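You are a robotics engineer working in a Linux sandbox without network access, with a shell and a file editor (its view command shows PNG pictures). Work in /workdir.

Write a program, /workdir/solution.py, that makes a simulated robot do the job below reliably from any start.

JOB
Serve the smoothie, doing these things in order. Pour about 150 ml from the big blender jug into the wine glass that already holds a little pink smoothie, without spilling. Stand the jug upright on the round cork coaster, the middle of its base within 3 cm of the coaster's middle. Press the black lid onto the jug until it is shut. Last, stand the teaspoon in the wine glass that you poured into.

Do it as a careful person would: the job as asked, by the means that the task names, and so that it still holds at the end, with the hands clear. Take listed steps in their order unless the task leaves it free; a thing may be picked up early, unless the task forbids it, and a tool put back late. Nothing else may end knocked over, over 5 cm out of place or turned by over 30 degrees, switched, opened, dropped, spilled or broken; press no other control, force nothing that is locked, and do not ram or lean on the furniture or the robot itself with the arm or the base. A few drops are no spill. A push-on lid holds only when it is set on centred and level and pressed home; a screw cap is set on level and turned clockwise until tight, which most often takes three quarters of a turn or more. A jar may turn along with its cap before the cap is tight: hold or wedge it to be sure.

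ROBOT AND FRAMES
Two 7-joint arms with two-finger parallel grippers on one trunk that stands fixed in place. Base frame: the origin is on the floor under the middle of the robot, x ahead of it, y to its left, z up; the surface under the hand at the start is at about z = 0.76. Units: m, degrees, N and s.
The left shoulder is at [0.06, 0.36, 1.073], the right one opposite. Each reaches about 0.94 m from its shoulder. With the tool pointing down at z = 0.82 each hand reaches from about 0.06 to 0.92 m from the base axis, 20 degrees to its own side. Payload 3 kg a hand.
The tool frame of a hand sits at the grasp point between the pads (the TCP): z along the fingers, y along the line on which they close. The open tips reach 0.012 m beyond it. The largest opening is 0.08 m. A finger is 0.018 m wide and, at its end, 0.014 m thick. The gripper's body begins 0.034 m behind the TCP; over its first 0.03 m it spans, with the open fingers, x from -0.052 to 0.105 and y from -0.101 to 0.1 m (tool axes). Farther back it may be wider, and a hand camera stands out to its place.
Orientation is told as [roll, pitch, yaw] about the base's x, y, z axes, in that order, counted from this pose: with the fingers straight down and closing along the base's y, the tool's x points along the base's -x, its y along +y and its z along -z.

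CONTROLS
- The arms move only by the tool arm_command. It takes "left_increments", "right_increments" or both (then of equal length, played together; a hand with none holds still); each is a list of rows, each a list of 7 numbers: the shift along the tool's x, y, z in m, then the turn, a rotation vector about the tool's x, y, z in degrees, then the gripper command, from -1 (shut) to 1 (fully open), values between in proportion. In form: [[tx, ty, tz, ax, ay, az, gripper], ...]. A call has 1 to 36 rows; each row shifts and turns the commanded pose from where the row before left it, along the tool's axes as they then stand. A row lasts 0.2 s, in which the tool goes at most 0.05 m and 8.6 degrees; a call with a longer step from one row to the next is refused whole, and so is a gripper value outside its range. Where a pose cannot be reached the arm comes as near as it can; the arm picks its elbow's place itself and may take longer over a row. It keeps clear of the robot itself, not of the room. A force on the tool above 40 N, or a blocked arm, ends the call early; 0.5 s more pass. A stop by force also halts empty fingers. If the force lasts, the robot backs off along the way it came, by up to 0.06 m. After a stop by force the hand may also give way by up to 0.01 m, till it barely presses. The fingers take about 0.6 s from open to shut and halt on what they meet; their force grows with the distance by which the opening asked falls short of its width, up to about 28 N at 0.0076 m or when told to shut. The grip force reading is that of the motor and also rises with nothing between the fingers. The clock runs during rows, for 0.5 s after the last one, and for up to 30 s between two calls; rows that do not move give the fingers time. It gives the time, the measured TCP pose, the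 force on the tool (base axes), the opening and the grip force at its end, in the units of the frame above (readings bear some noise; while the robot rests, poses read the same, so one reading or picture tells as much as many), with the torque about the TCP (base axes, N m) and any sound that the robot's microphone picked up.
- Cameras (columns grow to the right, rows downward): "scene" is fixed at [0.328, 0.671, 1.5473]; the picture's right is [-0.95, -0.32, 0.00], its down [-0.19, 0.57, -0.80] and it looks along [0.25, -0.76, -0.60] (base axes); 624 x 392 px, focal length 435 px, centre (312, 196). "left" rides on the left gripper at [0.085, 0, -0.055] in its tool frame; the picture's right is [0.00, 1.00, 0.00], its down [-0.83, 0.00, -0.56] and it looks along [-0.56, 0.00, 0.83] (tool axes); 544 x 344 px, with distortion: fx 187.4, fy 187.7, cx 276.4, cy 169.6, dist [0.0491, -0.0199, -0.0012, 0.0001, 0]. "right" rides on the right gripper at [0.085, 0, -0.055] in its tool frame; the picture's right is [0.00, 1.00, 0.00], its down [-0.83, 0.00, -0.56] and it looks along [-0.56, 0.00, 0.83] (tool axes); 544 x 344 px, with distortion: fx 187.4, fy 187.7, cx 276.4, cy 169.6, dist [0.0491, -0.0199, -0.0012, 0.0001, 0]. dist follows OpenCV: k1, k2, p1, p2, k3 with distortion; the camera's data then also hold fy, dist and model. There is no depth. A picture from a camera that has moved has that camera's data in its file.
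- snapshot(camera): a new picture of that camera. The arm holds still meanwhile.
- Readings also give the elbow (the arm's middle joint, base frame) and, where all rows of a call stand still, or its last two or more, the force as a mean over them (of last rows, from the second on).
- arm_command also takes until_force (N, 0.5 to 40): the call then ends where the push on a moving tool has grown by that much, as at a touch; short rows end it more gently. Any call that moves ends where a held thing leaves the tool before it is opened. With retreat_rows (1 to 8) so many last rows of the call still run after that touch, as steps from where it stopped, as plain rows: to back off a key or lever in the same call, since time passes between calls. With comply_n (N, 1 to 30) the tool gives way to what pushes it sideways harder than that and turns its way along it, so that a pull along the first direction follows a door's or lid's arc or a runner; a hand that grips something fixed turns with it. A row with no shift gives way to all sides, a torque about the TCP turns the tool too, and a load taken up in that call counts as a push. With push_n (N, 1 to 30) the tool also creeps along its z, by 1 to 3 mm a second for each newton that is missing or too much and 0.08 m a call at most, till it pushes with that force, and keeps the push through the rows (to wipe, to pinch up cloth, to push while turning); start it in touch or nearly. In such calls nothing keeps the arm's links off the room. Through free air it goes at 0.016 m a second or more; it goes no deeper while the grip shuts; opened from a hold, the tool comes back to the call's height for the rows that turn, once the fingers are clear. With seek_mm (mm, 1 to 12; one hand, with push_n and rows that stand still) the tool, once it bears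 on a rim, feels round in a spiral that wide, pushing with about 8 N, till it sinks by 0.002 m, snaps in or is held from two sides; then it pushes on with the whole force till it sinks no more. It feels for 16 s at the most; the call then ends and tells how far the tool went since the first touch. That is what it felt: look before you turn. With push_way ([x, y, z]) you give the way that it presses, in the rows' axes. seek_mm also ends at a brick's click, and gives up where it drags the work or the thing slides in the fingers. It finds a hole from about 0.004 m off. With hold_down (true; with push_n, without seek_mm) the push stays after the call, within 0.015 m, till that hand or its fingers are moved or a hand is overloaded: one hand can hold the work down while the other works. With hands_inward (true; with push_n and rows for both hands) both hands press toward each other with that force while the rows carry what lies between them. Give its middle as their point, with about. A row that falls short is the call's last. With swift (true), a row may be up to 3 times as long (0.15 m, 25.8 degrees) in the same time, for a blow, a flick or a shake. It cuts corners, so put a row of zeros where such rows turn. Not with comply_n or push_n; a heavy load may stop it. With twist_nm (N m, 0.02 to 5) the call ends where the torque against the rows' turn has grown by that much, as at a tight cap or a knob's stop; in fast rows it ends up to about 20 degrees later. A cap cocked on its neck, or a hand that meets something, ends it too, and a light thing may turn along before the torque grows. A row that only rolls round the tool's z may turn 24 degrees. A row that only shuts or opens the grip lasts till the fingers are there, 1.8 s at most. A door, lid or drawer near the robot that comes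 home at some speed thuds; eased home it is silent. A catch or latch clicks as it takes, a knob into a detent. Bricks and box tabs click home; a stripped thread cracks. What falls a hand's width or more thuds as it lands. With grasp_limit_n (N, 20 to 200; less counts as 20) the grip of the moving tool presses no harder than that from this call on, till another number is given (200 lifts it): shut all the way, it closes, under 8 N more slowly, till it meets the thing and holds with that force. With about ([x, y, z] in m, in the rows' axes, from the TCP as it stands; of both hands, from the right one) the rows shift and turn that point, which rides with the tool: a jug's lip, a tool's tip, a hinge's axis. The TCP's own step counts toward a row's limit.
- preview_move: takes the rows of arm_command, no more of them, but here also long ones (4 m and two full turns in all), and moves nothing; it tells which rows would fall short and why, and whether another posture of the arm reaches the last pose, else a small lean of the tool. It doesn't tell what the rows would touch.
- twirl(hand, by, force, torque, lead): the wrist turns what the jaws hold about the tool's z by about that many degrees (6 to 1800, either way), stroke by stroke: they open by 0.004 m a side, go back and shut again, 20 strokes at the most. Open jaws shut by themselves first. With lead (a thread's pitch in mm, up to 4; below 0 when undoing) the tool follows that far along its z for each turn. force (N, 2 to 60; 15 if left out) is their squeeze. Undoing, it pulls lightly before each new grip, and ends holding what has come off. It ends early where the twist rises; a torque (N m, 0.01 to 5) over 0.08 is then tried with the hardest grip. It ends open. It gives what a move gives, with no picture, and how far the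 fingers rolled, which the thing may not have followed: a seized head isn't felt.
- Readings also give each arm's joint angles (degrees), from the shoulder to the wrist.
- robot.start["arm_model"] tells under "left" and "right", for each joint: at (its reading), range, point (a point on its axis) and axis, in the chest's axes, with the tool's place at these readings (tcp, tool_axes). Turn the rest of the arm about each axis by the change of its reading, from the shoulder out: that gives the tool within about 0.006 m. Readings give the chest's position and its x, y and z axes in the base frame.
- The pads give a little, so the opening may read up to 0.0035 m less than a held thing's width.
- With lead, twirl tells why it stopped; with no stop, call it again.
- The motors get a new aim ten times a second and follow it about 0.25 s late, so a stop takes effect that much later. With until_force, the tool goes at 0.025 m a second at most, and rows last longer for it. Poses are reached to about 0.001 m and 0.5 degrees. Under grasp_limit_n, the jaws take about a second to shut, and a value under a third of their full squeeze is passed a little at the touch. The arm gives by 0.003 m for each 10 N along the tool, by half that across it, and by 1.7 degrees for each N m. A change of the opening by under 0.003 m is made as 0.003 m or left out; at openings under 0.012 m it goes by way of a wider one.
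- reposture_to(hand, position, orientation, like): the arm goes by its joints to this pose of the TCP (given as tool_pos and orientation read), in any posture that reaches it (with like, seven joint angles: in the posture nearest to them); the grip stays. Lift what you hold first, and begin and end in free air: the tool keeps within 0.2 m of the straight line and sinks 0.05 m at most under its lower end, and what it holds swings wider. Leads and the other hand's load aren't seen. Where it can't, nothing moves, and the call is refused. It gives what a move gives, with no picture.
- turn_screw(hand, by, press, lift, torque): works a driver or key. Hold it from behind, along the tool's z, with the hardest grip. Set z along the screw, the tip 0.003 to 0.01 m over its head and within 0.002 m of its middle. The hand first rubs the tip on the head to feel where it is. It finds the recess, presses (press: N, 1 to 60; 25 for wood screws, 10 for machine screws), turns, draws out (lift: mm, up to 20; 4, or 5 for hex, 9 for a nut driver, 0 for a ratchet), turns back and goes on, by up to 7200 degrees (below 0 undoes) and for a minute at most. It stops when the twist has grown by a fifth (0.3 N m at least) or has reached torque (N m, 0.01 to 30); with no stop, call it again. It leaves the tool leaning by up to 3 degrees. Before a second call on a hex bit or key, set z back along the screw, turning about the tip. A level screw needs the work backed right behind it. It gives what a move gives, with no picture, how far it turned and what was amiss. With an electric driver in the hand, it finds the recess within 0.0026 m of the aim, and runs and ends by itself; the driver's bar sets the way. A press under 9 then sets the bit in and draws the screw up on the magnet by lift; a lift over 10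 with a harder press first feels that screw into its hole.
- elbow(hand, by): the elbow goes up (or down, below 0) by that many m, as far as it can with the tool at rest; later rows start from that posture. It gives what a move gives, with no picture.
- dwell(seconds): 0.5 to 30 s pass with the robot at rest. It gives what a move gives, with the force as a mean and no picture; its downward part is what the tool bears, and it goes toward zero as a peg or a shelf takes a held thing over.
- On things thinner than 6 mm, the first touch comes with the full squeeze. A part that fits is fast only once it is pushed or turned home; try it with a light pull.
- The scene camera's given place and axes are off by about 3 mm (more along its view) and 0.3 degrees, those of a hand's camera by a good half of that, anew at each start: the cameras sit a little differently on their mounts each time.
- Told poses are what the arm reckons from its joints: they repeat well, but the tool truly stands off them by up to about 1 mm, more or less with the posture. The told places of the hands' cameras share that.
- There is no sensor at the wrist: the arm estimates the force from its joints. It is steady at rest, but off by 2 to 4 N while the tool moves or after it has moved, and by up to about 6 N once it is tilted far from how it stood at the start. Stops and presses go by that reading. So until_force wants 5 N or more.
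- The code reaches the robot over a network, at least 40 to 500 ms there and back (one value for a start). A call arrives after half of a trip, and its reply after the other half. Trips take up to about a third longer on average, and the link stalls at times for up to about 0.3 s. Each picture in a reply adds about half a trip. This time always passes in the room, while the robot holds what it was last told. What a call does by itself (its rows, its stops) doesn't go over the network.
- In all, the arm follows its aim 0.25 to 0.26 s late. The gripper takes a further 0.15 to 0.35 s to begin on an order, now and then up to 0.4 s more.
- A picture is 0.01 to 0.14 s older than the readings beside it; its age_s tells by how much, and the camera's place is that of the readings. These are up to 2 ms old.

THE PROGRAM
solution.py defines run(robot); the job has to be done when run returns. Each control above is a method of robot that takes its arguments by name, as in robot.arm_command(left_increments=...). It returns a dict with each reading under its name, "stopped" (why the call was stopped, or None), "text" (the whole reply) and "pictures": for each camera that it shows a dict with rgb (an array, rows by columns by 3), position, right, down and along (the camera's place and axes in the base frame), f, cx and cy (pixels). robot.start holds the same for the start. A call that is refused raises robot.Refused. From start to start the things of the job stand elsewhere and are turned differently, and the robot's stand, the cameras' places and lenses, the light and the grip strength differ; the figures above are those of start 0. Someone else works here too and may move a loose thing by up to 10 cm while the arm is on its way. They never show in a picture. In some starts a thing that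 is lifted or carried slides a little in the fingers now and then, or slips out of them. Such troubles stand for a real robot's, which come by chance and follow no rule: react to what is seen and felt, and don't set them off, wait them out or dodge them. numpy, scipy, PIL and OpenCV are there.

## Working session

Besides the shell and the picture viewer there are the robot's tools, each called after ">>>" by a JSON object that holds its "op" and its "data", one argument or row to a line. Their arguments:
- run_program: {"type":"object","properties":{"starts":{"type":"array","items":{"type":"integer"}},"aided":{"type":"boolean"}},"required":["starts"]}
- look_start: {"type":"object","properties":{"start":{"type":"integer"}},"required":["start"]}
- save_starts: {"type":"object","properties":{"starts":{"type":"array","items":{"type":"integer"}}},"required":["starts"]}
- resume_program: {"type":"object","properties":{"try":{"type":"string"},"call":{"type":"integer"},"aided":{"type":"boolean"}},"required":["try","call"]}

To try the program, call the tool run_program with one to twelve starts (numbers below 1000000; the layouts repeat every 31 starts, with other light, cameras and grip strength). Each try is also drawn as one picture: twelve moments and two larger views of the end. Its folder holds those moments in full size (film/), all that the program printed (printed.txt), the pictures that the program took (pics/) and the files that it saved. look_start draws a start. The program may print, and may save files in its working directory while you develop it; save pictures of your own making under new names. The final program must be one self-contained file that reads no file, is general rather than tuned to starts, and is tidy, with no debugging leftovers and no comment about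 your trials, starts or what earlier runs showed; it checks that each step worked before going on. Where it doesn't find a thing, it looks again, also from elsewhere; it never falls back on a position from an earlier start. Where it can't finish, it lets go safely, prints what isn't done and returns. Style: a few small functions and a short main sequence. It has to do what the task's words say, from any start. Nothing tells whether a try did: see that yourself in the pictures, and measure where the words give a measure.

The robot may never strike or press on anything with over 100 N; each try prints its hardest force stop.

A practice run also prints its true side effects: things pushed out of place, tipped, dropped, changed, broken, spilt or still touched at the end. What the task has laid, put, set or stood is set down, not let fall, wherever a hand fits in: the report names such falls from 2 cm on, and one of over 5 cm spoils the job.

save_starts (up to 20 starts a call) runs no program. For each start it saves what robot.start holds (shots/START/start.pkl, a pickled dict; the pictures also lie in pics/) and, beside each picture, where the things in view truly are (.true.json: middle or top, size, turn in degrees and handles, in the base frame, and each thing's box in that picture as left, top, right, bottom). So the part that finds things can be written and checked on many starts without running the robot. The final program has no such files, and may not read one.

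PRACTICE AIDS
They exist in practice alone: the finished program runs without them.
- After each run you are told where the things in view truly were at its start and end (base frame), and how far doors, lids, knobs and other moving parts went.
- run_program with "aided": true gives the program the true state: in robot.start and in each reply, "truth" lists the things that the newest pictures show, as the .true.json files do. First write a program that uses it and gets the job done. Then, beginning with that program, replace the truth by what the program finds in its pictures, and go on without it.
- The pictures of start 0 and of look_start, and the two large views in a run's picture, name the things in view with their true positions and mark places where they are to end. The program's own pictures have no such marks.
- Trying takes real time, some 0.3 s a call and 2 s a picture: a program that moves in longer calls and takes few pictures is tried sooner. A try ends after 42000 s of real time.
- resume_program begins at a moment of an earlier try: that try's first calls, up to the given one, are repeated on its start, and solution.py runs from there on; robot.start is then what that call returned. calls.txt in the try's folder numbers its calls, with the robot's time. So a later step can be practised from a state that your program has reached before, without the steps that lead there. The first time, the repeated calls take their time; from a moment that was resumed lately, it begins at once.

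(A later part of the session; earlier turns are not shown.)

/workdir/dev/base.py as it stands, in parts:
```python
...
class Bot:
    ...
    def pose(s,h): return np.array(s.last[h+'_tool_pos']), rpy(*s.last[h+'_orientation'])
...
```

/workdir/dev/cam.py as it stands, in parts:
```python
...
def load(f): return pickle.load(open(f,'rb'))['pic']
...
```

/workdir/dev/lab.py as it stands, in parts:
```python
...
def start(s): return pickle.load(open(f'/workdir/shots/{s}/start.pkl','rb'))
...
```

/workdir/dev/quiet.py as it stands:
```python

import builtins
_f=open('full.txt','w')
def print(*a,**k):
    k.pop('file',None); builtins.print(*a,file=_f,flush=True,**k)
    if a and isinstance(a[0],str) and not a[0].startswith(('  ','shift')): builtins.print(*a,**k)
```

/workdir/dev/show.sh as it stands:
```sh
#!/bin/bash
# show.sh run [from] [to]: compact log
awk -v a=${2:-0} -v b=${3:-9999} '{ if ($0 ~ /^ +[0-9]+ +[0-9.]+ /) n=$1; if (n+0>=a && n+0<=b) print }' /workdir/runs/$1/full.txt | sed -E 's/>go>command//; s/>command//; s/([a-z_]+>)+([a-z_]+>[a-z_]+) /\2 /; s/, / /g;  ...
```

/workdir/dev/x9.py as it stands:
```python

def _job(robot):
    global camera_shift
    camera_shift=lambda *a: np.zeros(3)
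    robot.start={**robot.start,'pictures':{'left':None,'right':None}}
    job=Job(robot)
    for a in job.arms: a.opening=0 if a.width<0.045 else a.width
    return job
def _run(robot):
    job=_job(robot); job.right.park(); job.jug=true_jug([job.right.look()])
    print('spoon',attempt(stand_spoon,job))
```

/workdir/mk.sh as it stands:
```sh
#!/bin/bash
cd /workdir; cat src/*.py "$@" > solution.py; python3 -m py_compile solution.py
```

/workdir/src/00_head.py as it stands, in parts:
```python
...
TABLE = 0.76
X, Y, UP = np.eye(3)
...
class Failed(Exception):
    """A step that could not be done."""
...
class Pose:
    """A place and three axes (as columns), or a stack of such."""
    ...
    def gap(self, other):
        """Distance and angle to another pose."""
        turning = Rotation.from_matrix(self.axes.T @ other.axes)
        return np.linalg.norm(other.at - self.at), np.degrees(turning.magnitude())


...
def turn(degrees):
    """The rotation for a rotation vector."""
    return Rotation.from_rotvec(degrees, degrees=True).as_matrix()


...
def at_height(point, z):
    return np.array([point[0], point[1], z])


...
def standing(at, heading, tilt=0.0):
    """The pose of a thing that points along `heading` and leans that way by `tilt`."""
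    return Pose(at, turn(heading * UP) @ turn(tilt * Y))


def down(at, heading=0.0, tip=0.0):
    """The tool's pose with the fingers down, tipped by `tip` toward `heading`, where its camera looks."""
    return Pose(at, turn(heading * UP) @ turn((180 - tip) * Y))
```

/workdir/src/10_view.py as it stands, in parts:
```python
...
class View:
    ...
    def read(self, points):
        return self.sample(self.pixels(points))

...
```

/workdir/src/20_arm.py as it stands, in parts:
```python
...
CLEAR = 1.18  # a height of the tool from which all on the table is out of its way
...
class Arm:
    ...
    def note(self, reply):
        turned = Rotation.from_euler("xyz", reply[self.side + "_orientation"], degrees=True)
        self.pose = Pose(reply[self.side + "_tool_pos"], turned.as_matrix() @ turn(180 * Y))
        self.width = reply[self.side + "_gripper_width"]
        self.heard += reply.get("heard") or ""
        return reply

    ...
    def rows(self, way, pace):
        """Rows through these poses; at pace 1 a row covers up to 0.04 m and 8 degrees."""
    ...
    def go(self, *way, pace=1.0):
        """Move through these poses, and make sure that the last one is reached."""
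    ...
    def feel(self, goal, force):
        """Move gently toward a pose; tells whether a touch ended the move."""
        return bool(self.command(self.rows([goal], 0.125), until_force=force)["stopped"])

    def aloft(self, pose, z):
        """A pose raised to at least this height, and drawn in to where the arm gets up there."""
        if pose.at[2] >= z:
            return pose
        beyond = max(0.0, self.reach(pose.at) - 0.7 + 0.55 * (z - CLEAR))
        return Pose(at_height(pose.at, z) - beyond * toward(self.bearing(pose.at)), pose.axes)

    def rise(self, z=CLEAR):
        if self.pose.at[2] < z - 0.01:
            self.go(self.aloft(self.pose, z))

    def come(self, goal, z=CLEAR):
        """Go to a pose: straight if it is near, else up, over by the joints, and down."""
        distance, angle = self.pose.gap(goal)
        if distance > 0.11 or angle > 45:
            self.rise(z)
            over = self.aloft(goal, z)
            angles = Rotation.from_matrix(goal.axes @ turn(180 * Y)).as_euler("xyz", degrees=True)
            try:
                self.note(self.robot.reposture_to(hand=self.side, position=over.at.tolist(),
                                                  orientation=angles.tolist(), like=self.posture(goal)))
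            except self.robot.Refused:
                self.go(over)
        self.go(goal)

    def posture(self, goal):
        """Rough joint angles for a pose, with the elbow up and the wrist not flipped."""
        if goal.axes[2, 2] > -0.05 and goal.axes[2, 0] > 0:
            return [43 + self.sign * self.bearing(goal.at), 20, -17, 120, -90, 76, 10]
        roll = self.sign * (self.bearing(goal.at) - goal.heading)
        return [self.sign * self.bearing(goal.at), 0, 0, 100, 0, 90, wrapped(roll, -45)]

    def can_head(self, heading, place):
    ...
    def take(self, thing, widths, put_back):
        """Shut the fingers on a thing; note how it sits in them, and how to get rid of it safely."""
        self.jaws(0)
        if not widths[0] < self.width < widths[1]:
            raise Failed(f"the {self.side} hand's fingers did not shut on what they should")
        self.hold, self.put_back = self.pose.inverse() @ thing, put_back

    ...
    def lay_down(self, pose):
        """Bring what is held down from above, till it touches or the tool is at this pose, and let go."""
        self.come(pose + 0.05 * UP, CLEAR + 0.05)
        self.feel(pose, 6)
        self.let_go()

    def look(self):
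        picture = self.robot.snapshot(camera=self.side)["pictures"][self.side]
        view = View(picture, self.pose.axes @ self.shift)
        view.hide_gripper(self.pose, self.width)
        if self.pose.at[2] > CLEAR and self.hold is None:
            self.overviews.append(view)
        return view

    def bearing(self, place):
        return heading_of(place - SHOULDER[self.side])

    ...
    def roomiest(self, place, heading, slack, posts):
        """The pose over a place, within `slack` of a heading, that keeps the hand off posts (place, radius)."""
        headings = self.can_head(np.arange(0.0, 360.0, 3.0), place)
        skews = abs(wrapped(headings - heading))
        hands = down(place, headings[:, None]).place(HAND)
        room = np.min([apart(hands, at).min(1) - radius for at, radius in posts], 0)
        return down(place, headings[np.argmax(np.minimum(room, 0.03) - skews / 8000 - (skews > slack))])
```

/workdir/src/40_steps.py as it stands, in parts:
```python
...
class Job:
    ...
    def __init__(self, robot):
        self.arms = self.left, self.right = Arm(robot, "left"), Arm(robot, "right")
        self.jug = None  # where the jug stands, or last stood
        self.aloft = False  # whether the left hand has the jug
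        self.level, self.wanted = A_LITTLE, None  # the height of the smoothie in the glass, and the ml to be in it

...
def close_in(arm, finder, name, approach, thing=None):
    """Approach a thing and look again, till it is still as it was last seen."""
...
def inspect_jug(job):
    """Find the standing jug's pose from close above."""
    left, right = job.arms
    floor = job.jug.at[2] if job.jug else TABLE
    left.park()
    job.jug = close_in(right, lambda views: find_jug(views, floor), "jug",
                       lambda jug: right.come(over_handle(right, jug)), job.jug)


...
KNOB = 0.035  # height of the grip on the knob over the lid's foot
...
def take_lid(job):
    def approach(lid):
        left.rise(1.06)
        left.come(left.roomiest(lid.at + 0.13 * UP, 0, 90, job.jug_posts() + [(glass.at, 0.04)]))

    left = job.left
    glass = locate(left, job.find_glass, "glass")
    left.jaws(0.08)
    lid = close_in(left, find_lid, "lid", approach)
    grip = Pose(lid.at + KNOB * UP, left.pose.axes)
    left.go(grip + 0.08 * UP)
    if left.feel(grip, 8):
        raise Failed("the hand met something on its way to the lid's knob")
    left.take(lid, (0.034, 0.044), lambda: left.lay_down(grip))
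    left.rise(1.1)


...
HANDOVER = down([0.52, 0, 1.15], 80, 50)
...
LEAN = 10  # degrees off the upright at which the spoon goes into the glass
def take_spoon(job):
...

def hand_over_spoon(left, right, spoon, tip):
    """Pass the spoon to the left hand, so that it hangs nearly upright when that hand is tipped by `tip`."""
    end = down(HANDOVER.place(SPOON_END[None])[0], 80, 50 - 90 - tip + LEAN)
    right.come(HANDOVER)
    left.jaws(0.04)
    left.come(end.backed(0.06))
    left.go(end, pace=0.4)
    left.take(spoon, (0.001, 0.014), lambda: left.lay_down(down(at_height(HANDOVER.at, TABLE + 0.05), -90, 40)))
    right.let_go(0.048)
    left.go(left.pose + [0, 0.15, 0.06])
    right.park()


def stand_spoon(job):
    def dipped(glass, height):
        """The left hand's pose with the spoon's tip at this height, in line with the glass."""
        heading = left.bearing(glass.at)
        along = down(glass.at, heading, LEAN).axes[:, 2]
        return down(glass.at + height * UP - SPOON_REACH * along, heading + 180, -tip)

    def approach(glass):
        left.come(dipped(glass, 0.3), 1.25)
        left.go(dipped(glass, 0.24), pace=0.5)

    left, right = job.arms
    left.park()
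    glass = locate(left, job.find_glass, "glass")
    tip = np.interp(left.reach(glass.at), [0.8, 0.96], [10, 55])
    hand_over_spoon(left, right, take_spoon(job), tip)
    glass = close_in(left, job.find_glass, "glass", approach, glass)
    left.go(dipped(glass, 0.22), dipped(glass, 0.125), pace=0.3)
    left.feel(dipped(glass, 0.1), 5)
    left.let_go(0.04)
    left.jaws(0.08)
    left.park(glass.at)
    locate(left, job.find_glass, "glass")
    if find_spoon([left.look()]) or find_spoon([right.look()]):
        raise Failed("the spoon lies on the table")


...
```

```bash
cd /workdir; grep -B1 -A1 REFUSED runs/026_start*/printed.txt | cut -c1-330; python3 -c "
import pickle
for n in (21,6,8):
    s=pickle.load(open('shots/%d/start.pkl'%n,'rb')); print(s['arm_model']['left']['range'],s['chest position'])"; grep -h "come l 0\|come r 0" runs/0[23]*/printed.txt runs/03*/full.txt | grep -E "\-(1[3-9][0-9]|20[0-9])\] F" | cut -c1-170 | sed -E 's/([a-z_]+>)+//' | head -30
```

```text
runs/026_start21/printed.txt-    3   4.8 survey>come l 0 p [0.48, 0.14, 1.2998] q [26, -13, 2, 99, 0, 94, 18] F [0.0, 0.0, -1.6] w 0.08 0.1  
runs/026_start21/printed.txt:5 REFUSED reposture_to it found no way there; nothing moved {'hand': 'left', 'position': [0.72, 0.08, 1.25], 'orientation': [-7.951386703658792e-16, -1.2722218725854067e-14, -9.999999999999998], 'like': [np.float64(22.98871680208064), 0, 0, 100, 0, 90, np.float64(12.98871680208066)]}
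runs/026_start21/printed.txt-FAILED Refused('it found no way there; nothing moved')
--
runs/026_start8/printed.txt-    3   3.8 survey>come>go>command l 3 p [0.4792, 0.1397, 1.2996] q [11, -14, 14, 100, 3, 94, 15] F [1.7, -0.7, -0.1] w 0.08 0.0  
runs/026_start8/printed.txt:5 REFUSED reposture_to it found no way there; nothing moved {'hand': 'left', 'position': [0.72, 0.08, 1.25], 'orientation': [-7.951386703658792e-16, -1.2722218725854067e-14, -9.999999999999998], 'like': [np.float64(22.98871680208064), 0, 0, 100, 0, 90, np.float64(12.98871680208066)]}
runs/026_start8/printed.txt-FAILED Refused('it found no way there; nothing moved')
[[-164.0, 164.0], [-99.0, 99.0], [-164.0, 164.0], [6.0, 174.0], [-164.0, 164.0], [-33.0, 179.0], [-209.0, 119.0]] [-0.0, 0.0001, 1.073]
[[-164.0, 164.0], [-99.0, 99.0], [-164.0, 164.0], [6.0, 174.0], [-164.0, 164.0], [-33.0, 179.0], [-209.0, 119.0]] [0.0001, 0.0, 1.0731]
[[-164.0, 164.0], [-99.0, 99.0], [-164.0, 164.0], [6.0, 174.0], [-164.0, 164.0], [-33.0, 179.0], [-209.0, 119.0]] [-0.0, 0.0, 1.0731]
   81 360.7 come r 0 p [0.44, -0.1394, 1.1801] q [35, -22, -4, 126, -2, 76, -198] F [0.9, 0.3, 1.2] w 0.0798 0.2  
  105 401.9 come l 0 p [0.4, 0.1723, 1.2499] q [39, -37, -7, 130, -5, 77, -175] F [1.3, -0.6, -0.2] w 0.0 18.2  
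    4   6.1 come r 0 p [0.5653, -0.3471, 1.2003] q [8, -10, -6, 111, -1, 79, -162] F [0.0, -1.2, 1.9] w 0.08 0.0  
   73 145.7 come l 0 p [0.6909, 0.1623, 1.2501] q [10, 14, 9, 77, -2, 79, -179] F [-1.2, -1.0, 1.0] w 0.009 44.0  
```

```bash
cd /workdir; python3 - <<'E'
def sub(f,a,b):
    s=open(f).read(); assert s.count(a)==1,(f,a,s.count(a)); open(f,'w').write(s.replace(a,b))
f='src/20_arm.py'
s=open(f).read(); i=s.index('    def come('); j=s.index('    def posture(')
s=s[:i]+'''    def come(self, goal, z=CLEAR):
        """Go to a pose: straight if it is near, else up, over by the joints, and down."""
        distance, angle = self.pose.gap(goal)
        if distance > 0.11 or angle > 45:
            self.rise(z)
            self.swing(self.aloft(goal, z))
        self.go(goal, pace=0.7)

    def swing(self, goal):
        """Go by the joints; where no way is found, try with less roll of the wrist, and add the rest after."""
        less = -self.sign * np.sign(self.posture(goal)[-1] + 45) * UP
        for roll in (0, 45, 90):
            via = Pose(goal.at, goal.axes @ turn(roll * less))
            angles = Rotation.from_matrix(via.axes @ turn(180 * Y)).as_euler("xyz", degrees=True)
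            with suppress(self.robot.Refused):
                self.note(self.robot.reposture_to(hand=self.side, position=via.at.tolist(),
                                                  orientation=angles.tolist(), like=self.posture(via)))
                return self.go(goal)
        raise Failed(f"the {self.side} arm finds no way to where it should")

'''+s[j:]
open(f,'w').write(s)
sub(f,'''        self.come(pose + 0.05 * UP, CLEAR + 0.05)
        self.feel(pose, 6)
''','''        self.come(Pose(at_height(pose.at, CLEAR), pose.axes), CLEAR + 0.05)
        self.feel(pose, 6)
''')
sub(f,'np.minimum(room, 0.03) - skews / 8000','np.minimum(room, 0.02) - skews / 5000')
f='src/40_steps.py'
sub(f,'''        self.jug = None  # where the jug stands, or last stood
''','''        self.jug = self.lid = None  # where they last stood on the table
''')
sub(f,'''    lid = close_in(left, find_lid, "lid", approach)
    grip = Pose(lid.at + KNOB * UP, left.pose.axes)
''','''    job.lid = close_in(left, find_lid, "lid", approach)
    grip = Pose(job.lid.at + KNOB * UP, left.pose.axes)
''')
sub(f,'left.take(lid, (0.034','left.take(job.lid, (0.034')
sub(f,'''def hand_over_spoon(left, right, spoon, tip):''','''def hand_over_spoon(job, spoon, tip):''')
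sub(f,'''    end = down(HANDOVER''','''    left, right = job.arms
    end = down(HANDOVER''')
sub(f,'left.lay_down(down(at_height(HANDOVER.at, TABLE + 0.05), -90, 40))','left.lay_down(down(job.lid.at + [-0.06, 0, 0.07], 0, 50 - tip + LEAN))')
sub(f,'hand_over_spoon(left, right, take_spoon(job), tip)','hand_over_spoon(job, take_spoon(job), tip)')
E
cat > dev/peek.py <<'E'

_let=Arm.let_go
def _let2(s,*a):
    if sys._getframe(1).f_code.co_name=='stand_spoon': s.look()
    _let(s,*a)
Arm.let_go=_let2
E
cat > dev/x10.py <<'E'
hand_over_spoon=take_spoon=lambda *a: None
def _run(robot):
    job=_job(robot); job.left.park=lambda *a: None; job.jug=standing([0.62,-0.05,0.76],90)
    job.left.opening=0
    global locate
    _loc=locate
    def once(*a):
        global locate
        locate=_loc; del job.left.park
        return standing([0.919,0.254,0.76],0)
    locate=once
    stand_spoon(job)
E
./mk.sh dev/log.py dev/quiet.py dev/aid.py dev/peek.py dev/x9.py dev/x10.py
```

```text
(no output)
```

>>> {"op": "resume_program", "data": {
  "try": "032_start21",
  "call": 59
}}

```text
start 21: the program ran to its end; ended at 107 s after 3 calls; force stops 0; side effects: teaspoon is still touched; picture: runs/034_start21/film.png
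truly, at the start (base frame, m): blender jug middle [0.62, -0.081, 0.873], turned 90.0 degrees; wine glass middle [0.919, 0.254, 0.86], turned 26.0 degrees; coaster middle [0.646, 0.132, 0.763], turned 166.0 degrees; teaspoon middle [0.559, -0.289, 0.767], turned 69.0 degrees; wine glass middle [0.725, -0.245, 0.86], turned -90.0 degrees; tall glass middle [0.72, -0.345, 0.835], turned -90.0 degrees
truly, at the end (base frame, m): blender jug middle [0.62, -0.081, 0.873], turned 90.0 degrees; wine glass middle [0.919, 0.254, 0.86], turned 26.0 degrees; coaster middle [0.646, 0.132, 0.763], turned 166.0 degrees; teaspoon middle [0.523, 0.151, 1.207], turned -102.0 degrees; blender lid middle [0.62, -0.058, 0.994], turned -90.0 degrees
REFUSED 1 reposture_to it found no way there; nothing moved 
REFUSED 2 reposture_to it found no way there; nothing moved 
REFUSED 3 reposture_to it found no way there; nothing moved 
FAILED Failed('the left arm finds no way to where it should')
Traceback (most recent call last):
  File "solution.py", line 1103, in run
    try: _run(Spy(robot))
         ~~~~^^^^^^^^^^^^
  File "solution.py", line 1181, in _run
    stand_spoon(job)
    ~~~~~~~~~~~^^^^^
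  File "solution.py", line 1029, in stand_spoon
    glass = close_in(left, job.find_glass, "glass", approach, glass)
  File "solution.py", line 620, in close_in
    approach(thing)
    ~~~~~~~~^^^^^^^
  File "solution.py", line 1021, in approach
    left.come(dipped(glass, 0.3), 1.25)
    ~~~~~~~~~^^^^^^^^^^^^^^^^^^^^^^^^^^
  File "solution.py", line 285, in come
    self.swing(self.aloft(goal, z))
    ~~~~~~~~~~^^^^^^^^^^^^^^^^^^^^^
  File "solution.py", line 298, in swing
    raise Failed(f"the {self.side} arm finds no way to where it should")
<run_path>.Failed: the left arm finds no way to where it should
```

```bash
cd /workdir; cat > dev/x11.py <<'E'
def _run(robot):
    job=_job(robot); l=job.left; home=l.pose; q0=robot.start['left_joint angles']
    def rp(P,like):
        angles = Rotation.from_matrix(P.axes @ turn(180 * Y)).as_euler("xyz", degrees=True)
        try:
            r=robot.r.reposture_to(hand='left', position=P.at.tolist(), orientation=angles.tolist(), **({'like':[float(x) for x in like]} if like is not None else {})); l.note(r); return [round(x) for x in r['left_joint angles']]
        except robot.Refused as e: return 'no'
    at=[0.716,0.277,1.25]
    for at,h,t in [(at,83,0),(at,30,0),(at,-7,0),(at,-50,0),(at,-100,0),(at,173,0),(at,173,-29),([0.6,0.29,1.25],-7,0),([0.6,0.29,1.25],173,0),([0.6,0.29,1.25],173,-29),(at,173,-29),([0.691,0.162,1.25],163,-10),(at,173,-29)]:
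        P=down(at,h,t); print('T',at,h,t,rp(P,l.posture(P)))
    P=down(at,173,-29)
    print(robot.r.preview_move(left_increments=[[float(x) for x in r]+[-1] for r in l.rows([P],1)])['text'][:600])
E
./mk.sh dev/log.py dev/quiet.py dev/aid.py dev/x9.py dev/x11.py
```

```text
(no output)
```

>>> {"op": "resume_program", "data": {
  "try": "032_start21",
  "call": 59
}}

```text
start 21: the program ran to its end; ended at 139 s after 14 calls; force stops 0; side effects: teaspoon is still touched; picture: runs/035_start21/film.png
truly, at the start (base frame, m): blender jug middle [0.62, -0.081, 0.873], turned 90.0 degrees; wine glass middle [0.919, 0.254, 0.86], turned 26.0 degrees; coaster middle [0.646, 0.132, 0.763], turned 166.0 degrees; teaspoon middle [0.559, -0.289, 0.767], turned 69.0 degrees; wine glass middle [0.725, -0.245, 0.86], turned -90.0 degrees; tall glass middle [0.72, -0.345, 0.835], turned -90.0 degrees
truly, at the end (base frame, m): blender jug middle [0.62, -0.081, 0.873], turned 90.0 degrees; wine glass middle [0.919, 0.254, 0.86], turned 26.0 degrees; coaster middle [0.646, 0.132, 0.763], turned 166.0 degrees; teaspoon middle [0.734, 0.279, 1.197], turned -13.0 degrees; paper straw middle [0.823, 0.386, 0.868], turned -84.0 degrees; paper straw middle [0.835, 0.389, 0.868], turned -50.0 degrees; paper straw middle [0.842, 0.396, 0.868], turned -37.0 degrees; paper straw middle [0.795, 0.435, 0.868], turned 145.0 degrees; paper straw middle [0.847, 0.403, 0.868], turned -26.0 degrees; paper straw middle [0.802, 0.441, 0.868], turned 134.0 degrees; paper straw middle [0.85, 0.412, 0.868], turned -14.0 degrees; blender lid middle [0.62, -0.058, 0.994], turned -90.0 degrees; paper straw middle [0.848, 0.426, 0.868], turned 15.0 degrees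; paper straw middle [0.842, 0.437, 0.868], turned 48.0 degrees
T [0.716, 0.277, 1.25] 83 0 [23, 25, -24, 59, 10, 97, 85]
T [0.716, 0.277, 1.25] 30 0 [12, 24, -6, 60, 2, 97, 36]
T [0.716, 0.277, 1.25] -7 0 [9, 24, -2, 60, 1, 97, 0]
T [0.716, 0.277, 1.25] -50 0 [5, 24, 3, 60, -2, 97, -42]
T [0.716, 0.277, 1.25] -100 0 [5, 24, 4, 60, -2, 97, -92]
T [0.716, 0.277, 1.25] 173 0 [-6, 24, 19, 60, -8, 97, -176]
T [0.716, 0.277, 1.25] 173 -29 [-3, 2, 11, 100, 0, 49, -180]
T [0.6, 0.29, 1.25] -7 0 [2, -2, 5, 95, 0, 88, 0]
T [0.6, 0.29, 1.25] 173 0 [5, -2, 2, 95, 0, 87, -179]
T [0.6, 0.29, 1.25] 173 -29 [42, -22, -30, 122, -17, 49, -167]
T [0.716, 0.277, 1.25] 173 -29 [8, 2, 0, 100, 0, 49, -180]
T [0.691, 0.162, 1.25] 163 -10 [7, 14, 12, 77, -3, 79, -178]
T [0.716, 0.277, 1.25] 173 -29 [0, 1, 7, 101, 0, 49, -180]
every row is in reach
```

```bash
cd /workdir; python3 - <<'E'
f='src/20_arm.py'
s=open(f).read(); i=s.index('    def come('); j=s.index('    def posture(')
s=s[:i]+'''    def come(self, goal, z=CLEAR):
        """Go to a pose: straight if it is near, else up, over by the joints, and down."""
        distance, angle = self.pose.gap(goal)
        if distance > 0.11 or angle > 45:
            self.rise(z)
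            over = self.aloft(goal, z)
            if not self.swing(over):
                self.swing(down(over.at, self.bearing(over.at) + 45 * self.sign))  # the middle of the wrist's range
                self.swing(over) or self.go(over)
        self.go(goal, pace=0.7)

    def swing(self, goal):
        """Go to a pose by the joints; tells whether a way was found."""
        angles = Rotation.from_matrix(goal.axes @ turn(180 * Y)).as_euler("xyz", degrees=True)
        with suppress(self.robot.Refused):
            return self.note(self.robot.reposture_to(hand=self.side, position=goal.at.tolist(),
                                                     orientation=angles.tolist(), like=self.posture(goal)))

'''+s[j:]
open(f,'w').write(s)
E
./mk.sh dev/log.py dev/quiet.py dev/aid.py dev/peek.py dev/x9.py dev/x10.py
```

```text
(no output)
```

>>> {"op": "resume_program", "data": {
  "try": "032_start21",
  "call": 59
}}

```text
start 21: the program ran to its end; ended at 139 s after 17 calls; force stops 0; side effects: none; picture: runs/036_start21/film.png
truly, at the start (base frame, m): blender jug middle [0.62, -0.081, 0.873], turned 90.0 degrees; wine glass middle [0.919, 0.254, 0.86], turned 26.0 degrees; coaster middle [0.646, 0.132, 0.763], turned 166.0 degrees; teaspoon middle [0.559, -0.289, 0.767], turned 69.0 degrees; wine glass middle [0.725, -0.245, 0.86], turned -90.0 degrees; tall glass middle [0.72, -0.345, 0.835], turned -90.0 degrees
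truly, at the end (base frame, m): blender jug middle [0.62, -0.081, 0.873], turned 90.0 degrees; wine glass middle [0.919, 0.254, 0.86], turned 26.0 degrees; coaster middle [0.646, 0.132, 0.763], turned 166.0 degrees; teaspoon middle [0.907, 0.254, 0.922], turned -2.0 degrees
REFUSED 1 reposture_to it found no way there; nothing moved
```

```bash
cd /workdir; ./mk.sh dev/log.py dev/quiet.py dev/peek.py
```

```text
(no output)
```

>>> {"op": "run_program", "data": {
  "starts": [2,11],
  "aided": true
}}

```text
start 2: the program ran to its end; ended at 632 s after 407 calls; force stops 0; side effects: none; picture: runs/037_start2/film.png
truly, at the start (base frame, m): blender jug middle [0.646, -0.046, 0.873], turned 90.0 degrees; wine glass middle [0.937, -0.017, 0.86], turned -133.0 degrees; coaster middle [0.464, -0.001, 0.763], turned 15.0 degrees; teaspoon middle [0.498, -0.152, 0.767], turned 109.0 degrees; wine glass middle [0.725, -0.245, 0.86], turned -90.0 degrees
truly, at the end (base frame, m): blender jug middle [0.442, 0.016, 0.879], turned -39.0 degrees; wine glass middle [0.937, -0.017, 0.86], turned -133.0 degrees; coaster middle [0.469, -0.003, 0.763], turned 14.0 degrees; teaspoon middle [0.472, 0.317, 0.767], turned 8.0 degrees
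PLACE [0.64 0.18 0.76] 0.0 0.025 0.0
POUR tilt 59.6 missing 150 miss [-3. -3. -1.]
POUR tilt 63.5 missing 147 miss [-0. -1. -4.]
POUR tilt 67.6 missing 101 miss [ 1.  1. -5.]
POUR tilt 70.9 missing 30 miss [-2.  1. -5.]
POUR tilt 72.7 missing 18 miss [ 1.  1. -1.]
POUR tilt 74.4 missing 4 miss [-0.  2. -3.]
PLACE [0.4639 0.0002 0.766 ] 0.0 0.042 0.042
JUG OFF COASTER [ 0.0007 -0.0019  0.    ]
LID touch [0. 0. 0.] 0.2474
LID pressed [ 0.0016 -0.001   0.2442] 
LID touch [5. 0. 0.] 0.2586
LID touch [3. 4. 0.] 0.2587
LID touch [-2.  4.  0.] 0.2589
LID touch [-5.  0.  0.] 0.2588
LID touch [-3. -4.  0.] 0.2588
LID touch [ 3. -4.  0.] 0.2586
LID touch [10.  0.  0.] 0.2586
LID touch [9. 5. 0.] 0.2587
LID touch [5. 9. 0.] 0.2585
LID touch [ 0. 10.  0.] 0.2588
LID touch [-5.  9.  0.] 0.2589
LID touch [-9.  5.  0.] 0.2588
LID touch [-10.   0.   0.] 0.2588
LID touch [-9. -5.  0.] 0.2588
LID touch [-5. -9.  0.] 0.2588
LID touch [ -0. -10.   0.] 0.2586
LID touch [ 5. -9.  0.] 0.2588
LID touch [ 9. -5.  0.] 0.2584
Trouble: the lid did not snap shut.
LID touch [0. 0. 0.] 0.2474
LID pressed [ 0.0013 -0.0009  0.2442] 
LID touch [5. 0. 0.] 0.2586
LID touch [3. 4. 0.] 0.2585
LID touch [-2.  4.  0.] 0.2445
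LID pressed [-0.0015  0.0027  0.2441] 
LID touch [-5.  0.  0.] 0.2584
LID touch [-3. -4.  0.] 0.2587
LID touch [ 3. -4.  0.] 0.259
LID touch [10.  0.  0.] 0.2588
LID touch [9. 5. 0.] 0.2589
LID touch [5. 9. 0.] 0.2587
LID touch [ 0. 10.  0.] 0.2588
LID touch [-5.  9.  0.] 0.2589
LID touch [-9.  5.  0.] 0.2586
LID touch [-10.   0.   0.] 0.2586
LID touch [-9. -5.  0.] 0.2588
LID touch [-5. -9.  0.] 0.2587
LID touch [ -0. -10.   0.] 0.2586
LID touch [ 5. -9.  0.] 0.2585
LID touch [ 9. -5.  0.] 0.2585
Trouble: the lid did not snap shut.
LID touch [0. 0. 0.] 0.2475
LID pressed [ 0.0009 -0.0016  0.2451] snap
SPOON skew 36 []
REFUSED 356 reposture_to it found no way there; nothing moved 
REFUSED 357 reposture_to it found no way there; nothing moved 
REFUSED 358 reposture_to it found no way there; nothing moved 
Trouble: the left hand can't reach where it should.
Trouble: the spoon was not found.
Trouble: the spoon was not found.
Not done: standing the spoon in the glass.

start 11: the program ran to its end; ended at 319 s after 173 calls; force stops 0; side effects: none; picture: runs/037_start11/film.png
truly, at the start (base frame, m): blender jug middle [0.636, 0.045, 0.873], turned 90.0 degrees; wine glass middle [0.858, 0.114, 0.86], turned 79.0 degrees; coaster middle [0.456, 0.09, 0.763], turned -115.0 degrees; teaspoon middle [0.488, -0.084, 0.767], turned 111.0 degrees
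truly, at the end (base frame, m): blender jug middle [0.52, 0.068, 0.873], turned -19.0 degrees; wine glass middle [0.858, 0.114, 0.86], turned 79.0 degrees; coaster middle [0.456, 0.088, 0.763], turned -117.0 degrees; teaspoon middle [0.488, -0.084, 0.767], turned 111.0 degrees
PLACE [0.56 0.08 0.76] -0.75 0.027 0.007
Trouble: the left hand was stopped in row 9 (left hand): the held thing left the tool; the commanded pose is now the measured one.
Trouble: the jug was never seen twice in one place.
Trouble: the jug was never seen twice in one place.
Not done: pouring 150 ml into the glass; standing the jug on the coaster; pressing the lid on; standing the spoon in the glass.
```

```bash
cd /workdir; W=190 dev/show.sh 037_start11 | head -120
```

```text
shift left [-0.0015  0.0006  0.0015]
shift right [-0.0004  0.0015 -0.0011]
    2   2.6 come>swing r 0 p [0.3998 -0.4804 1.22] q [-18 -36 -1 131 0 85 -39] F [0.2 -1.9 -1.0] w 0.08 0.2  
    3   4.1 come>swing l 0 p [0.48 0.1392 1.2999] q [26 -13 2 99 0 94 18] F [-2.1 0.6 1.1] w 0.08 0.1  
    5   6.1 come>swing l 0 p [0.6706 0.1002 1.2103] q [23 21 0 70 0 89 13] F [0.3 -0.5 -0.5] w 0.08 0.2  
    7   9.0 come>swing l 0 p [0.3994 0.4799 1.2196] q [-18 -36 -1 131 0 85 -39] F [0.2 0.3 -0.2] w 0.08 0.0  
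      find_jug fit 0.46 NO [0.638 0.085 0.76 ] -81
    9  11.3 come>swing r 0 p [0.3397 -0.3803 1.3207] q [-4 -44 0 121 0 103 -14] F [-2.1 -2.1 0.1] w 0.08 0.1  
      find_jug fit 0.58  [0.638 0.077 0.76 ] -269
   11  15.0 come>swing r 0 p [0.6398 -0.0223 1.1801] q [29 22 2 73 -1 85 -60] F [1.1 -2.8 -0.3] w 0.08 0.0  
   12  16.6 close_in>come r 5 p [0.6398 -0.0226 1.0605] q [28 22 2 90 -1 68 -61] F [0.0 -0.8 -0.9] w 0.08 0.0  
      find_jug fit 0.66  [0.636 0.079 0.76 ] 90
   14  18.6 turn_jug>jaws r 1 p [0.6397 -0.0225 1.0605] q [28 22 2 90 -1 68 -61] F [1.0 -1.7 -0.9] w 0.0659 0.1  
   15  19.5 turn_jug>come r 1 p [0.6363 -0.0223 1.0592] q [28 22 2 91 -1 67 -59] F [0.9 -2.2 0.4] w 0.0659 0.0  
   16  24.1 turn_jug>feel r 20 p [0.6365 -0.0217 0.959] q [28 27 3 98 -2 55 -58] F [-0.3 -2.4 -0.9] w 0.0659 0.1  
   17  25.5 turn_jug>jaws r 1 p [0.6365 -0.0219 0.9591] q [28 27 3 98 -2 55 -58] F [-0.9 -3.0 0.3] w 0.019 44.4  
   18  33.4 grasp_jug>turn_jug r 36 p [0.5588 0.1417 0.9593] q [54 35 -11 85 8 61 81] F [-0.1 -2.1 -2.6] w 0.019 43.5  
   19  35.0 attempt>pour>pick_up_tipped>pick_up_upright>grasp_jug>turn_jug>_let2>let_go>jaws r 1 p [0.5593 0.1412 0.9604] q [54 35 -11 86 8 60 80] F [-1.5 -1.1 -0.4] w 0.0661 0.0  
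   20  36.4 attempt>pour>pick_up_tipped>pick_up_upright>grasp_jug>turn_jug>_let2>let_go r 4 p [0.5589 0.1408 1.0307] q [54 31 -12 81 6 69 81] F [0.1 -2.5 -2.4] w 0.0661 0.0  
   21  37.5 close_in>come r 2 p [0.5593 0.1422 1.0598] q [54 30 -12 78 6 73 82] F [-2.0 -1.0 -0.6] w 0.0661 0.1  
      find_jug fit 0.62  [0.636 0.079 0.76 ] -38
   23  39.8 come>rise r 4 p [0.5537 0.1369 1.1799] q [52 30 -11 60 6 90 82] F [0.4 -0.7 -1.1] w 0.0661 0.0  
   24  44.7 come>swing r 0 p [0.4002 -0.4798 1.2206] q [-29 -36 2 131 13 86 -95] F [-1.1 -2.8 -0.5] w 0.0661 0.1  
   25  46.0 grasp_jug>jaws l 1 p [0.3998 0.4797 1.2197] q [-18 -36 -1 131 0 85 -39] F [-1.4 -0.6 -0.7] w 0.06 0.1  
   26  49.0 come>swing l 0 p [0.4882 0.1147 1.1795] q [51 -11 4 138 -89 90 -13] F [2.0 0.7 -0.5] w 0.06 0.0  
   27  51.7 grasp_jug>come l 10 p [0.4892 0.114 0.9057] q [52 26 2 134 -90 91 20] F [1.4 -0.4 0.5] w 0.06 0.0  
      find_jug fit 0.55  [0.637 0.08  0.76 ] -40
   30  53.3 pick_up_upright>grasp_jug l 1 p [0.5067 0.1322 0.9044] q [50 25 1 136 -95 88 21] F [1.4 0.9 -0.7] w 0.06 0.0  
   31  55.9 grasp_jug>feel l 10 p [0.5493 0.1601 0.905] q [47 26 -3 134 -101 85 21] F [1.3 0.4 -0.4] w 0.06 0.1  
   32  57.9 take>jaws l 1 p [0.5485 0.1599 0.9021] q [46 26 -3 135 -101 84 19] F [2.7 0.6 -6.6] w 0.0 36.2  
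   33  60.0 attempt>pour>pick_up_tipped>pick_up_upright>grasp_jug>_let2>let_go>jaws l 1 p [0.5488 0.1591 0.9027] q [46 25 -3 135 -101 84 19] F [4.9 -0.8 0.3] w 0.0599 1.3  
   34  61.4 attempt>pour>pick_up_tipped>pick_up_upright>grasp_jug>_let2>let_go l 4 p [0.491 0.1211 0.9053] q [52 25 2 136 -93 90 21] F [2.0 1.0 -1.3] w 0.0597 0.1  
   35  62.2 attempt>pour>pick_up_tipped>pick_up_upright>grasp_jug>_let2>let_go l 1 p [0.4901 0.1197 0.9044] q [51 24 2 137 -93 88 19] F [1.0 0.5 -1.0] w 0.0597 0.1  
   36  65.0 come>rise l 7 p [0.4895 0.1189 1.1793] q [49 -13 4 139 -90 86 -15] F [1.8 1.6 0.1] w 0.0597 0.0  
   37  68.0 come>swing l 0 p [0.4 0.48 1.2194] q [-18 -36 -1 131 0 85 -39] F [-1.0 0.3 -1.1] w 0.0597 0.0  
   38  72.9 come>swing r 0 p [0.5531 0.1367 1.1801] q [49 30 -6 61 3 90 82] F [-0.8 -1.0 -0.3] w 0.0661 0.1  
   39  74.5 close_in>come r 5 p [0.5579 0.1413 1.0598] q [49 30 -6 78 3 72 82] F [-1.6 -4.0 0.3] w 0.0661 0.0  
      find_jug fit 0.57  [0.654 0.091 0.76 ] -19
   41  77.0 close_in>come r 4 p [0.5605 0.1242 1.0593] q [46 27 -3 82 1 71 62] F [-0.2 -0.6 -0.8] w 0.0661 0.1  
      find_jug fit 0.61  [0.654 0.09  0.76 ] -20
   43  79.3 come>rise r 4 p [0.5596 0.1237 1.1809] q [46 28 -2 63 1 89 62] F [-1.0 -1.1 -1.1] w 0.0661 0.0  
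   44  83.8 come>swing r 0 p [0.4002 -0.48 1.22] q [-29 -36 2 131 13 86 -94] F [0.8 -1.0 -0.4] w 0.0661 0.0  
   45  85.4 grasp_jug>jaws l 1 p [0.4002 0.4799 1.2204] q [-18 -36 -1 130 0 85 -39] F [-1.3 -0.6 -1.0] w 0.0597 0.0  
   46  89.2 come>swing l 0 p [0.502 0.0765 1.18] q [83 8 -27 117 -75 105 -15] F [1.5 1.6 -1.5] w 0.0597 0.2  
   47  91.8 grasp_jug>come l 10 p [0.5019 0.0791 0.9051] q [79 39 -25 116 -63 88 8] F [0.2 -1.4 -0.1] w 0.0597 0.1  
      find_jug fit 0.53  [0.653 0.091 0.76 ] -21
   50  93.5 pick_up_upright>grasp_jug l 1 p [0.5127 0.0954 0.9052] q [78 38 -26 118 -65 86 9] F [1.2 -0.3 0.5] w 0.0597 0.0  
   51  96.3 grasp_jug>feel l 11 p [0.5432 0.1363 0.9047] q [75 38 -28 120 -69 82 11] F [0.9 0.6 -0.1] w 0.0597 0.0  
   52  98.0 take>jaws l 1 p [0.5428 0.1366 0.904] q [74 38 -28 120 -69 82 9] F [-1.0 1.7 -0.9] w 0.0308 43.6  
   53  99.9 pick_up_tipped>pick_up_upright l 6 p [0.543 0.1373 0.9344] q [75 33 -29 122 -70 83 8] F [1.5 0.7 -16.9] w 0.031 43.8  
   54 100.9 pick_up_tipped>pick_up_upright l 2 p [0.5423 0.1363 0.9343] q [75 34 -29 121 -70 84 7] F [2.3 0.5 -15.9] w 0.031 44.3  
   57 104.5 pick_up_upright>carry l 11 p [0.544 0.1361 1.138] q [81 10 -34 122 -78 98 -12] F [1.0 0.6 -16.0] w 0.031 43.9  
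      find_glass fit 0.30 NO [0.861 0.117 0.76 ] 0
   61 108.8 come>swing r 0 p [0.3401 -0.38 1.3202] q [-4 -44 0 121 0 104 -14] F [-0.1 -2.6 -0.6] w 0.0661 0.0  
      find_glass fit -0.14 NO [ 0.86  -0.143  0.76 ] 0
   63 112.7 come>swing r 0 p [0.6195 -0.4203 1.2506] q [-5 1 -1 91 0 88 -76] F [0.1 -2.1 0.2] w 0.0661 0.0  
      find_glass fit 0.53  [0.861 0.12  0.76 ] 0
PLACE [0.56 0.08 0.76] -0.75 0.027 0.007
   65 116.8 carry_over>carry l 8 p [0.4887 0.1751 1.1399] q [82 -24 -34 154 -110 91 -9] F [1.9 1.2 -16.3] w 0.0314 43.9  
   66 118.7 come>swing r 0 p [0.3989 -0.48 1.2199] q [-24 -35 -2 130 11 87 -100] F [0.5 -3.0 -1.5] w 0.0661 0.1  
   69 121.9 lower_over>carry l 8 p [0.4885 0.1747 0.9937] q [82 6 -34 152 -104 86 17] F [2.6 0.8 -15.3] w 0.0314 43.8  
   72 124.2 lower_over>carry l 4 p [0.4888 0.1754 0.9189] q [83 24 -32 147 -99 81 29] F [0.1 1.1 -14.6] w 0.0315 44.0  
   73 125.9 set_down>feel l 9 p [0.4893 0.1758 0.9056] q [82 27 -31 146 -98 81 31] F [0.7 0.6 -14.3] w 0.0314 44.5 STOP 5 (left hand): the force on the tool changed by as much 
   74 127.8 attempt>pour>pick_up_tipped>set_down>_let2>let_go>jaws l 1 p [0.4888 0.175 0.9044] q [82 27 -31 146 -98 81 31] F [0.7 1.3 0.0] w 0.0604 0.1  
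   75 129.3 attempt>pour>pick_up_tipped>set_down>_let2>let_go l 4 p [0.4269 0.1442 0.898] q [87 26 -25 147 -89 86 30] F [2.1 0.8 -0.6] w 0.0604 0.1  
   76 130.1 grasp_jug>jaws l 1 p [0.4271 0.1442 0.8979] q [87 26 -25 147 -89 86 30] F [1.8 0.6 -0.4] w 0.0604 0.0  
   77 132.1 grasp_jug>come l 7 p [0.422 0.151 0.9048] q [86 17 -26 155 -99 81 -4] F [1.7 -0.1 0.2] w 0.0604 0.0  
      find_jug fit 0.57  [0.558 0.08  0.76 ] -54
   80 133.7 pick_up_tipped>grasp_jug l 1 p [0.4422 0.1629 0.905] q [84 17 -28 155 -105 80 -2] F [1.1 0.7 -0.7] w 0.0604 0.1  
   81 136.5 grasp_jug>feel l 11 p [0.4911 0.1774 0.9048] q [80 20 -34 151 -112 75 -1] F [-0.4 0.7 0.3] w 0.0604 0.1  
   82 138.1 take>jaws l 1 p [0.492 0.1765 0.9053] q [80 20 -34 151 -112 75 -1] F [3.8 -1.8 1.0] w 0.0194 44.0  
   83 140.8 pick_up_tipped>carry l 24 p [0.5256 0.1317 0.9516] q [79 12 -36 145 -110 67 -34] F [-1.4 2.9 1.3] w 0.0 33.4 STOP 9 (left hand): the held thing left the tool; the comman 
Trouble: the left hand was stopped in row 9 (left hand): the held thing left the tool; the commanded pose is now the measured one.
   84 142.3 attempt>recover>_let2>let_go>jaws l 1 p [0.5258 0.1317 0.9517] q [79 12 -36 145 -110 66 -34] F [-0.6 2.9 3.0] w 0.0599 0.0  
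   85 143.7 attempt>recover>_let2>let_go l 4 p [0.4597 0.1091 0.9591] q [84 6 -30 150 -102 74 -37] F [-2.8 2.5 2.2] w 0.06 0.1  
   86 145.5 come>rise l 6 p [0.4595 0.1097 1.1803] q [84 -29 -27 149 -101 83 -72] F [1.7 0.7 0.1] w 0.0602 0.0  
   87 149.2 come>swing l 0 p [0.4004 0.4798 1.2198] q [-18 -36 -1 131 0 85 -39] F [-1.0 0.6 0.1] w 0.0602 0.0  
   88 152.2 come>swing r 0 p [0.4 -0.4807 1.2199] q [-18 -36 -1 131 0 85 -39] F [0.5 -2.5 0.6] w 0.0661 0.1  
   89 156.3 come>swing r 0 p [0.4987 0.1605 1.1799] q [62 25 -17 69 7 87 100] F [-1.0 -1.3 -0.5] w 0.0661 0.1  
   90 157.9 close_in>come r 5 p [0.4998 0.1604 1.0605] q [65 25 -19 86 8 70 98] F [-0.6 -2.7 -0.1] w 0.0661 0.1  
      find_jug fit 0.43 NO [0.547 0.062 0.76 ] -183
   92 160.1 come>rise r 3 p [0.4992 0.16 1.1796] q [63 25 -18 70 8 87 100] F [0.5 -3.1 -2.2] w 0.0661 0.0  
   93 163.5 come>swing r 0 p [0.3397 -0.38 1.3201] q [-4 -44 0 121 0 104 -14] F [-0.8 -1.8 0.3] w 0.0661 0.1  
      find_jug fit 0.65  [0.547 0.067 0.76 ] -27
   95 167.6 come>swing r 0 p [0.4582 0.1127 1.1796] q [54 10 -4 89 1 80 77] F [-0.9 -2.9 -1.0] w 0.0661 0.0  
   96 169.2 close_in>come r 5 p [0.4583 0.1121 1.0603] q [53 12 -3 104 1 64 77] F [-1.2 -1.2 -1.5] w 0.0661 0.1  
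      find_jug fit 0.45 NO [0.55  0.061 0.76 ] -19
   98 171.2 come>rise r 3 p [0.4577 0.1119 1.1802] q [52 10 -3 90 0 80 77] F [-0.8 -2.2 -0.1] w 0.0661 0.0  
   99 174.1 come>swing r 0 p [0.3401 -0.3804 1.3201] q [-4 -44 0 121 0 103 -14] F [0.3 -0.2 -0.3] w 0.0661 0.1  
      find_jug fit 0.65  [0.548 0.07  0.76 ] -24
  101 178.1 come>swing r 0 p [0.4559 0.1114 1.1805] q [55 10 -6 90 1 80 73] F [-2.5 -2.0 0.3] w 0.0661 0.1  
  102 179.7 close_in>come r 5 p [0.4563 0.1101 1.0597] q [54 12 -5 105 1 63 73] F [0.6 -1.8 0.2] w 0.0661 0.0  
      find_jug fit 0.50 NO [0.551 0.062 0.76 ] -19
  104 181.8 come>rise r 4 p [0.4569 0.1101 1.1798] q [54 10 -4 90 1 80 73] F [1.3 -1.0 -1.5] w 0.0661 0.1  
  105 184.7 come>swing r 0 p [0.34 -0.3801 1.3201] q [-4 -44 0 121 0 103 -14] F [-0.4 -1.3 0.0] w 0.0661 0.1  
      find_jug fit 0.65  [0.548 0.071 0.76 ] -25
  107 188.3 come>swing r 0 p [0.4561 0.1131 1.1795] q [54 10 -4 90 1 80 74] F [-0.6 -2.8 0.2] w 0.0661 0.1  
  108 189.9 close_in>come r 5 p [0.4574 0.1111 1.0607] q [53 12 -4 104 1 64 73] F [-1.9 -0.8 0.1] w 0.0661 0.0  
      find_jug fit 0.50 NO [0.551 0.062 0.76 ] -19
  110 192.0 come>rise r 3 p [0.4569 0.1111 1.1799] q [52 10 -3 90 0 80 74] F [-1.1 -2.2 -1.2] w 0.0661 0.1  
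  111 194.8 come>swing r 0 p [0.3394 -0.3802 1.3201] q [-4 -44 0 121 0 104 -14] F [0.4 -2.0 -0.1] w 0.0661 0.1  
      find_jug fit 0.65  [0.548 0.068 0.76 ] -26
  113 198.8 come>swing r 0 p [0.4575 0.1118 1.18] q [54 10 -4 90 1 80 75] F [-1.6 0.1 1.1] w 0.0661 0.1  
  114 200.5 close_in>come r 5 p [0.4578 0.1107 1.0598] q [53 12 -4 104 1 64 75] F [-1.5 -3.2 -0.3] w 0.0661 0.0  
      find_jug fit 0.49 NO [0.551 0.061 0.76 ] -19
  116 202.9 come>rise r 4 p [0.4587 0.1099 1.18] q [52 10 -3 90 0 80 75] F [-1.2 0.6 -1.2] w 0.0661 0.1  
  117 205.8 come>swing r 0 p [0.3395 -0.3801 1.32] q [-4 -44 0 121 0 103 -14] F [1.5 -1.2 -0.4] w 0.0661 0.1  
      find_jug fit 0.65  [0.548 0.068 0.76 ] -25
Trouble: the jug was never seen twice in one place.
  119 208.2 come>swing r 0 p [0.3999 -0.4808 1.2195] q [-18 -35 -1 130 0 85 -39] F [-2.8 -1.4 -0.1] w 0.0661 0.1  
  120 212.2 come>swing r 0 p [0.4991 0.1609 1.18] q [64 26 -19 69 8 87 99] F [-0.4 -1.5 -0.2] w 0.0661 0.0  
  121 213.9 close_in>come r 5 p [0.4992 0.1599 1.0601] q [64 25 -18 87 8 69 99] F [-0.8 -1.7 -0.2] w 0.0661 0.1  
      find_jug fit 0.42 NO [0.545 0.063 0.76 ] -183
  123 216.1 come>rise r 3 p [0.4991 0.1595 1.1802] q [62 25 -18 70 7 86 100] F [-0.4 -2.2 -1.2] w 0.0661 0.0  
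  124 219.5 come>swing r 0 p [0.3398 -0.3803 1.32] q [-4 -44 0 121 0 104 -14] F [1.2 -0.1 -0.1] w 0.0661 0.0  
      find_jug fit 0.66  [0.547 0.067 0.76 ] -27
  126 223.3 come>swing r 0 p [0.4569 0.1126 1.1807] q [55 10 -6 89 1 80 76] F [-0.9 -1.4 -1.7] w 0.0661 0.1  
  127 224.9 close_in>come r 5 p [0.4583 0.1112 1.0592] q [54 12 -4 104 1 64 75] F [-0.8 -2.1 -0.7] w 0.0661 0.0  
      find_jug fit 0.48 NO [0.551 0.061 0.76 ] -19
  129 227.1 come>rise r 4 p [0.4582 0.1111 1.18] q [53 10 -4 89 1 81 76] F [-1.4 -2.4 -0.6] w 0.0661 0.1  
```

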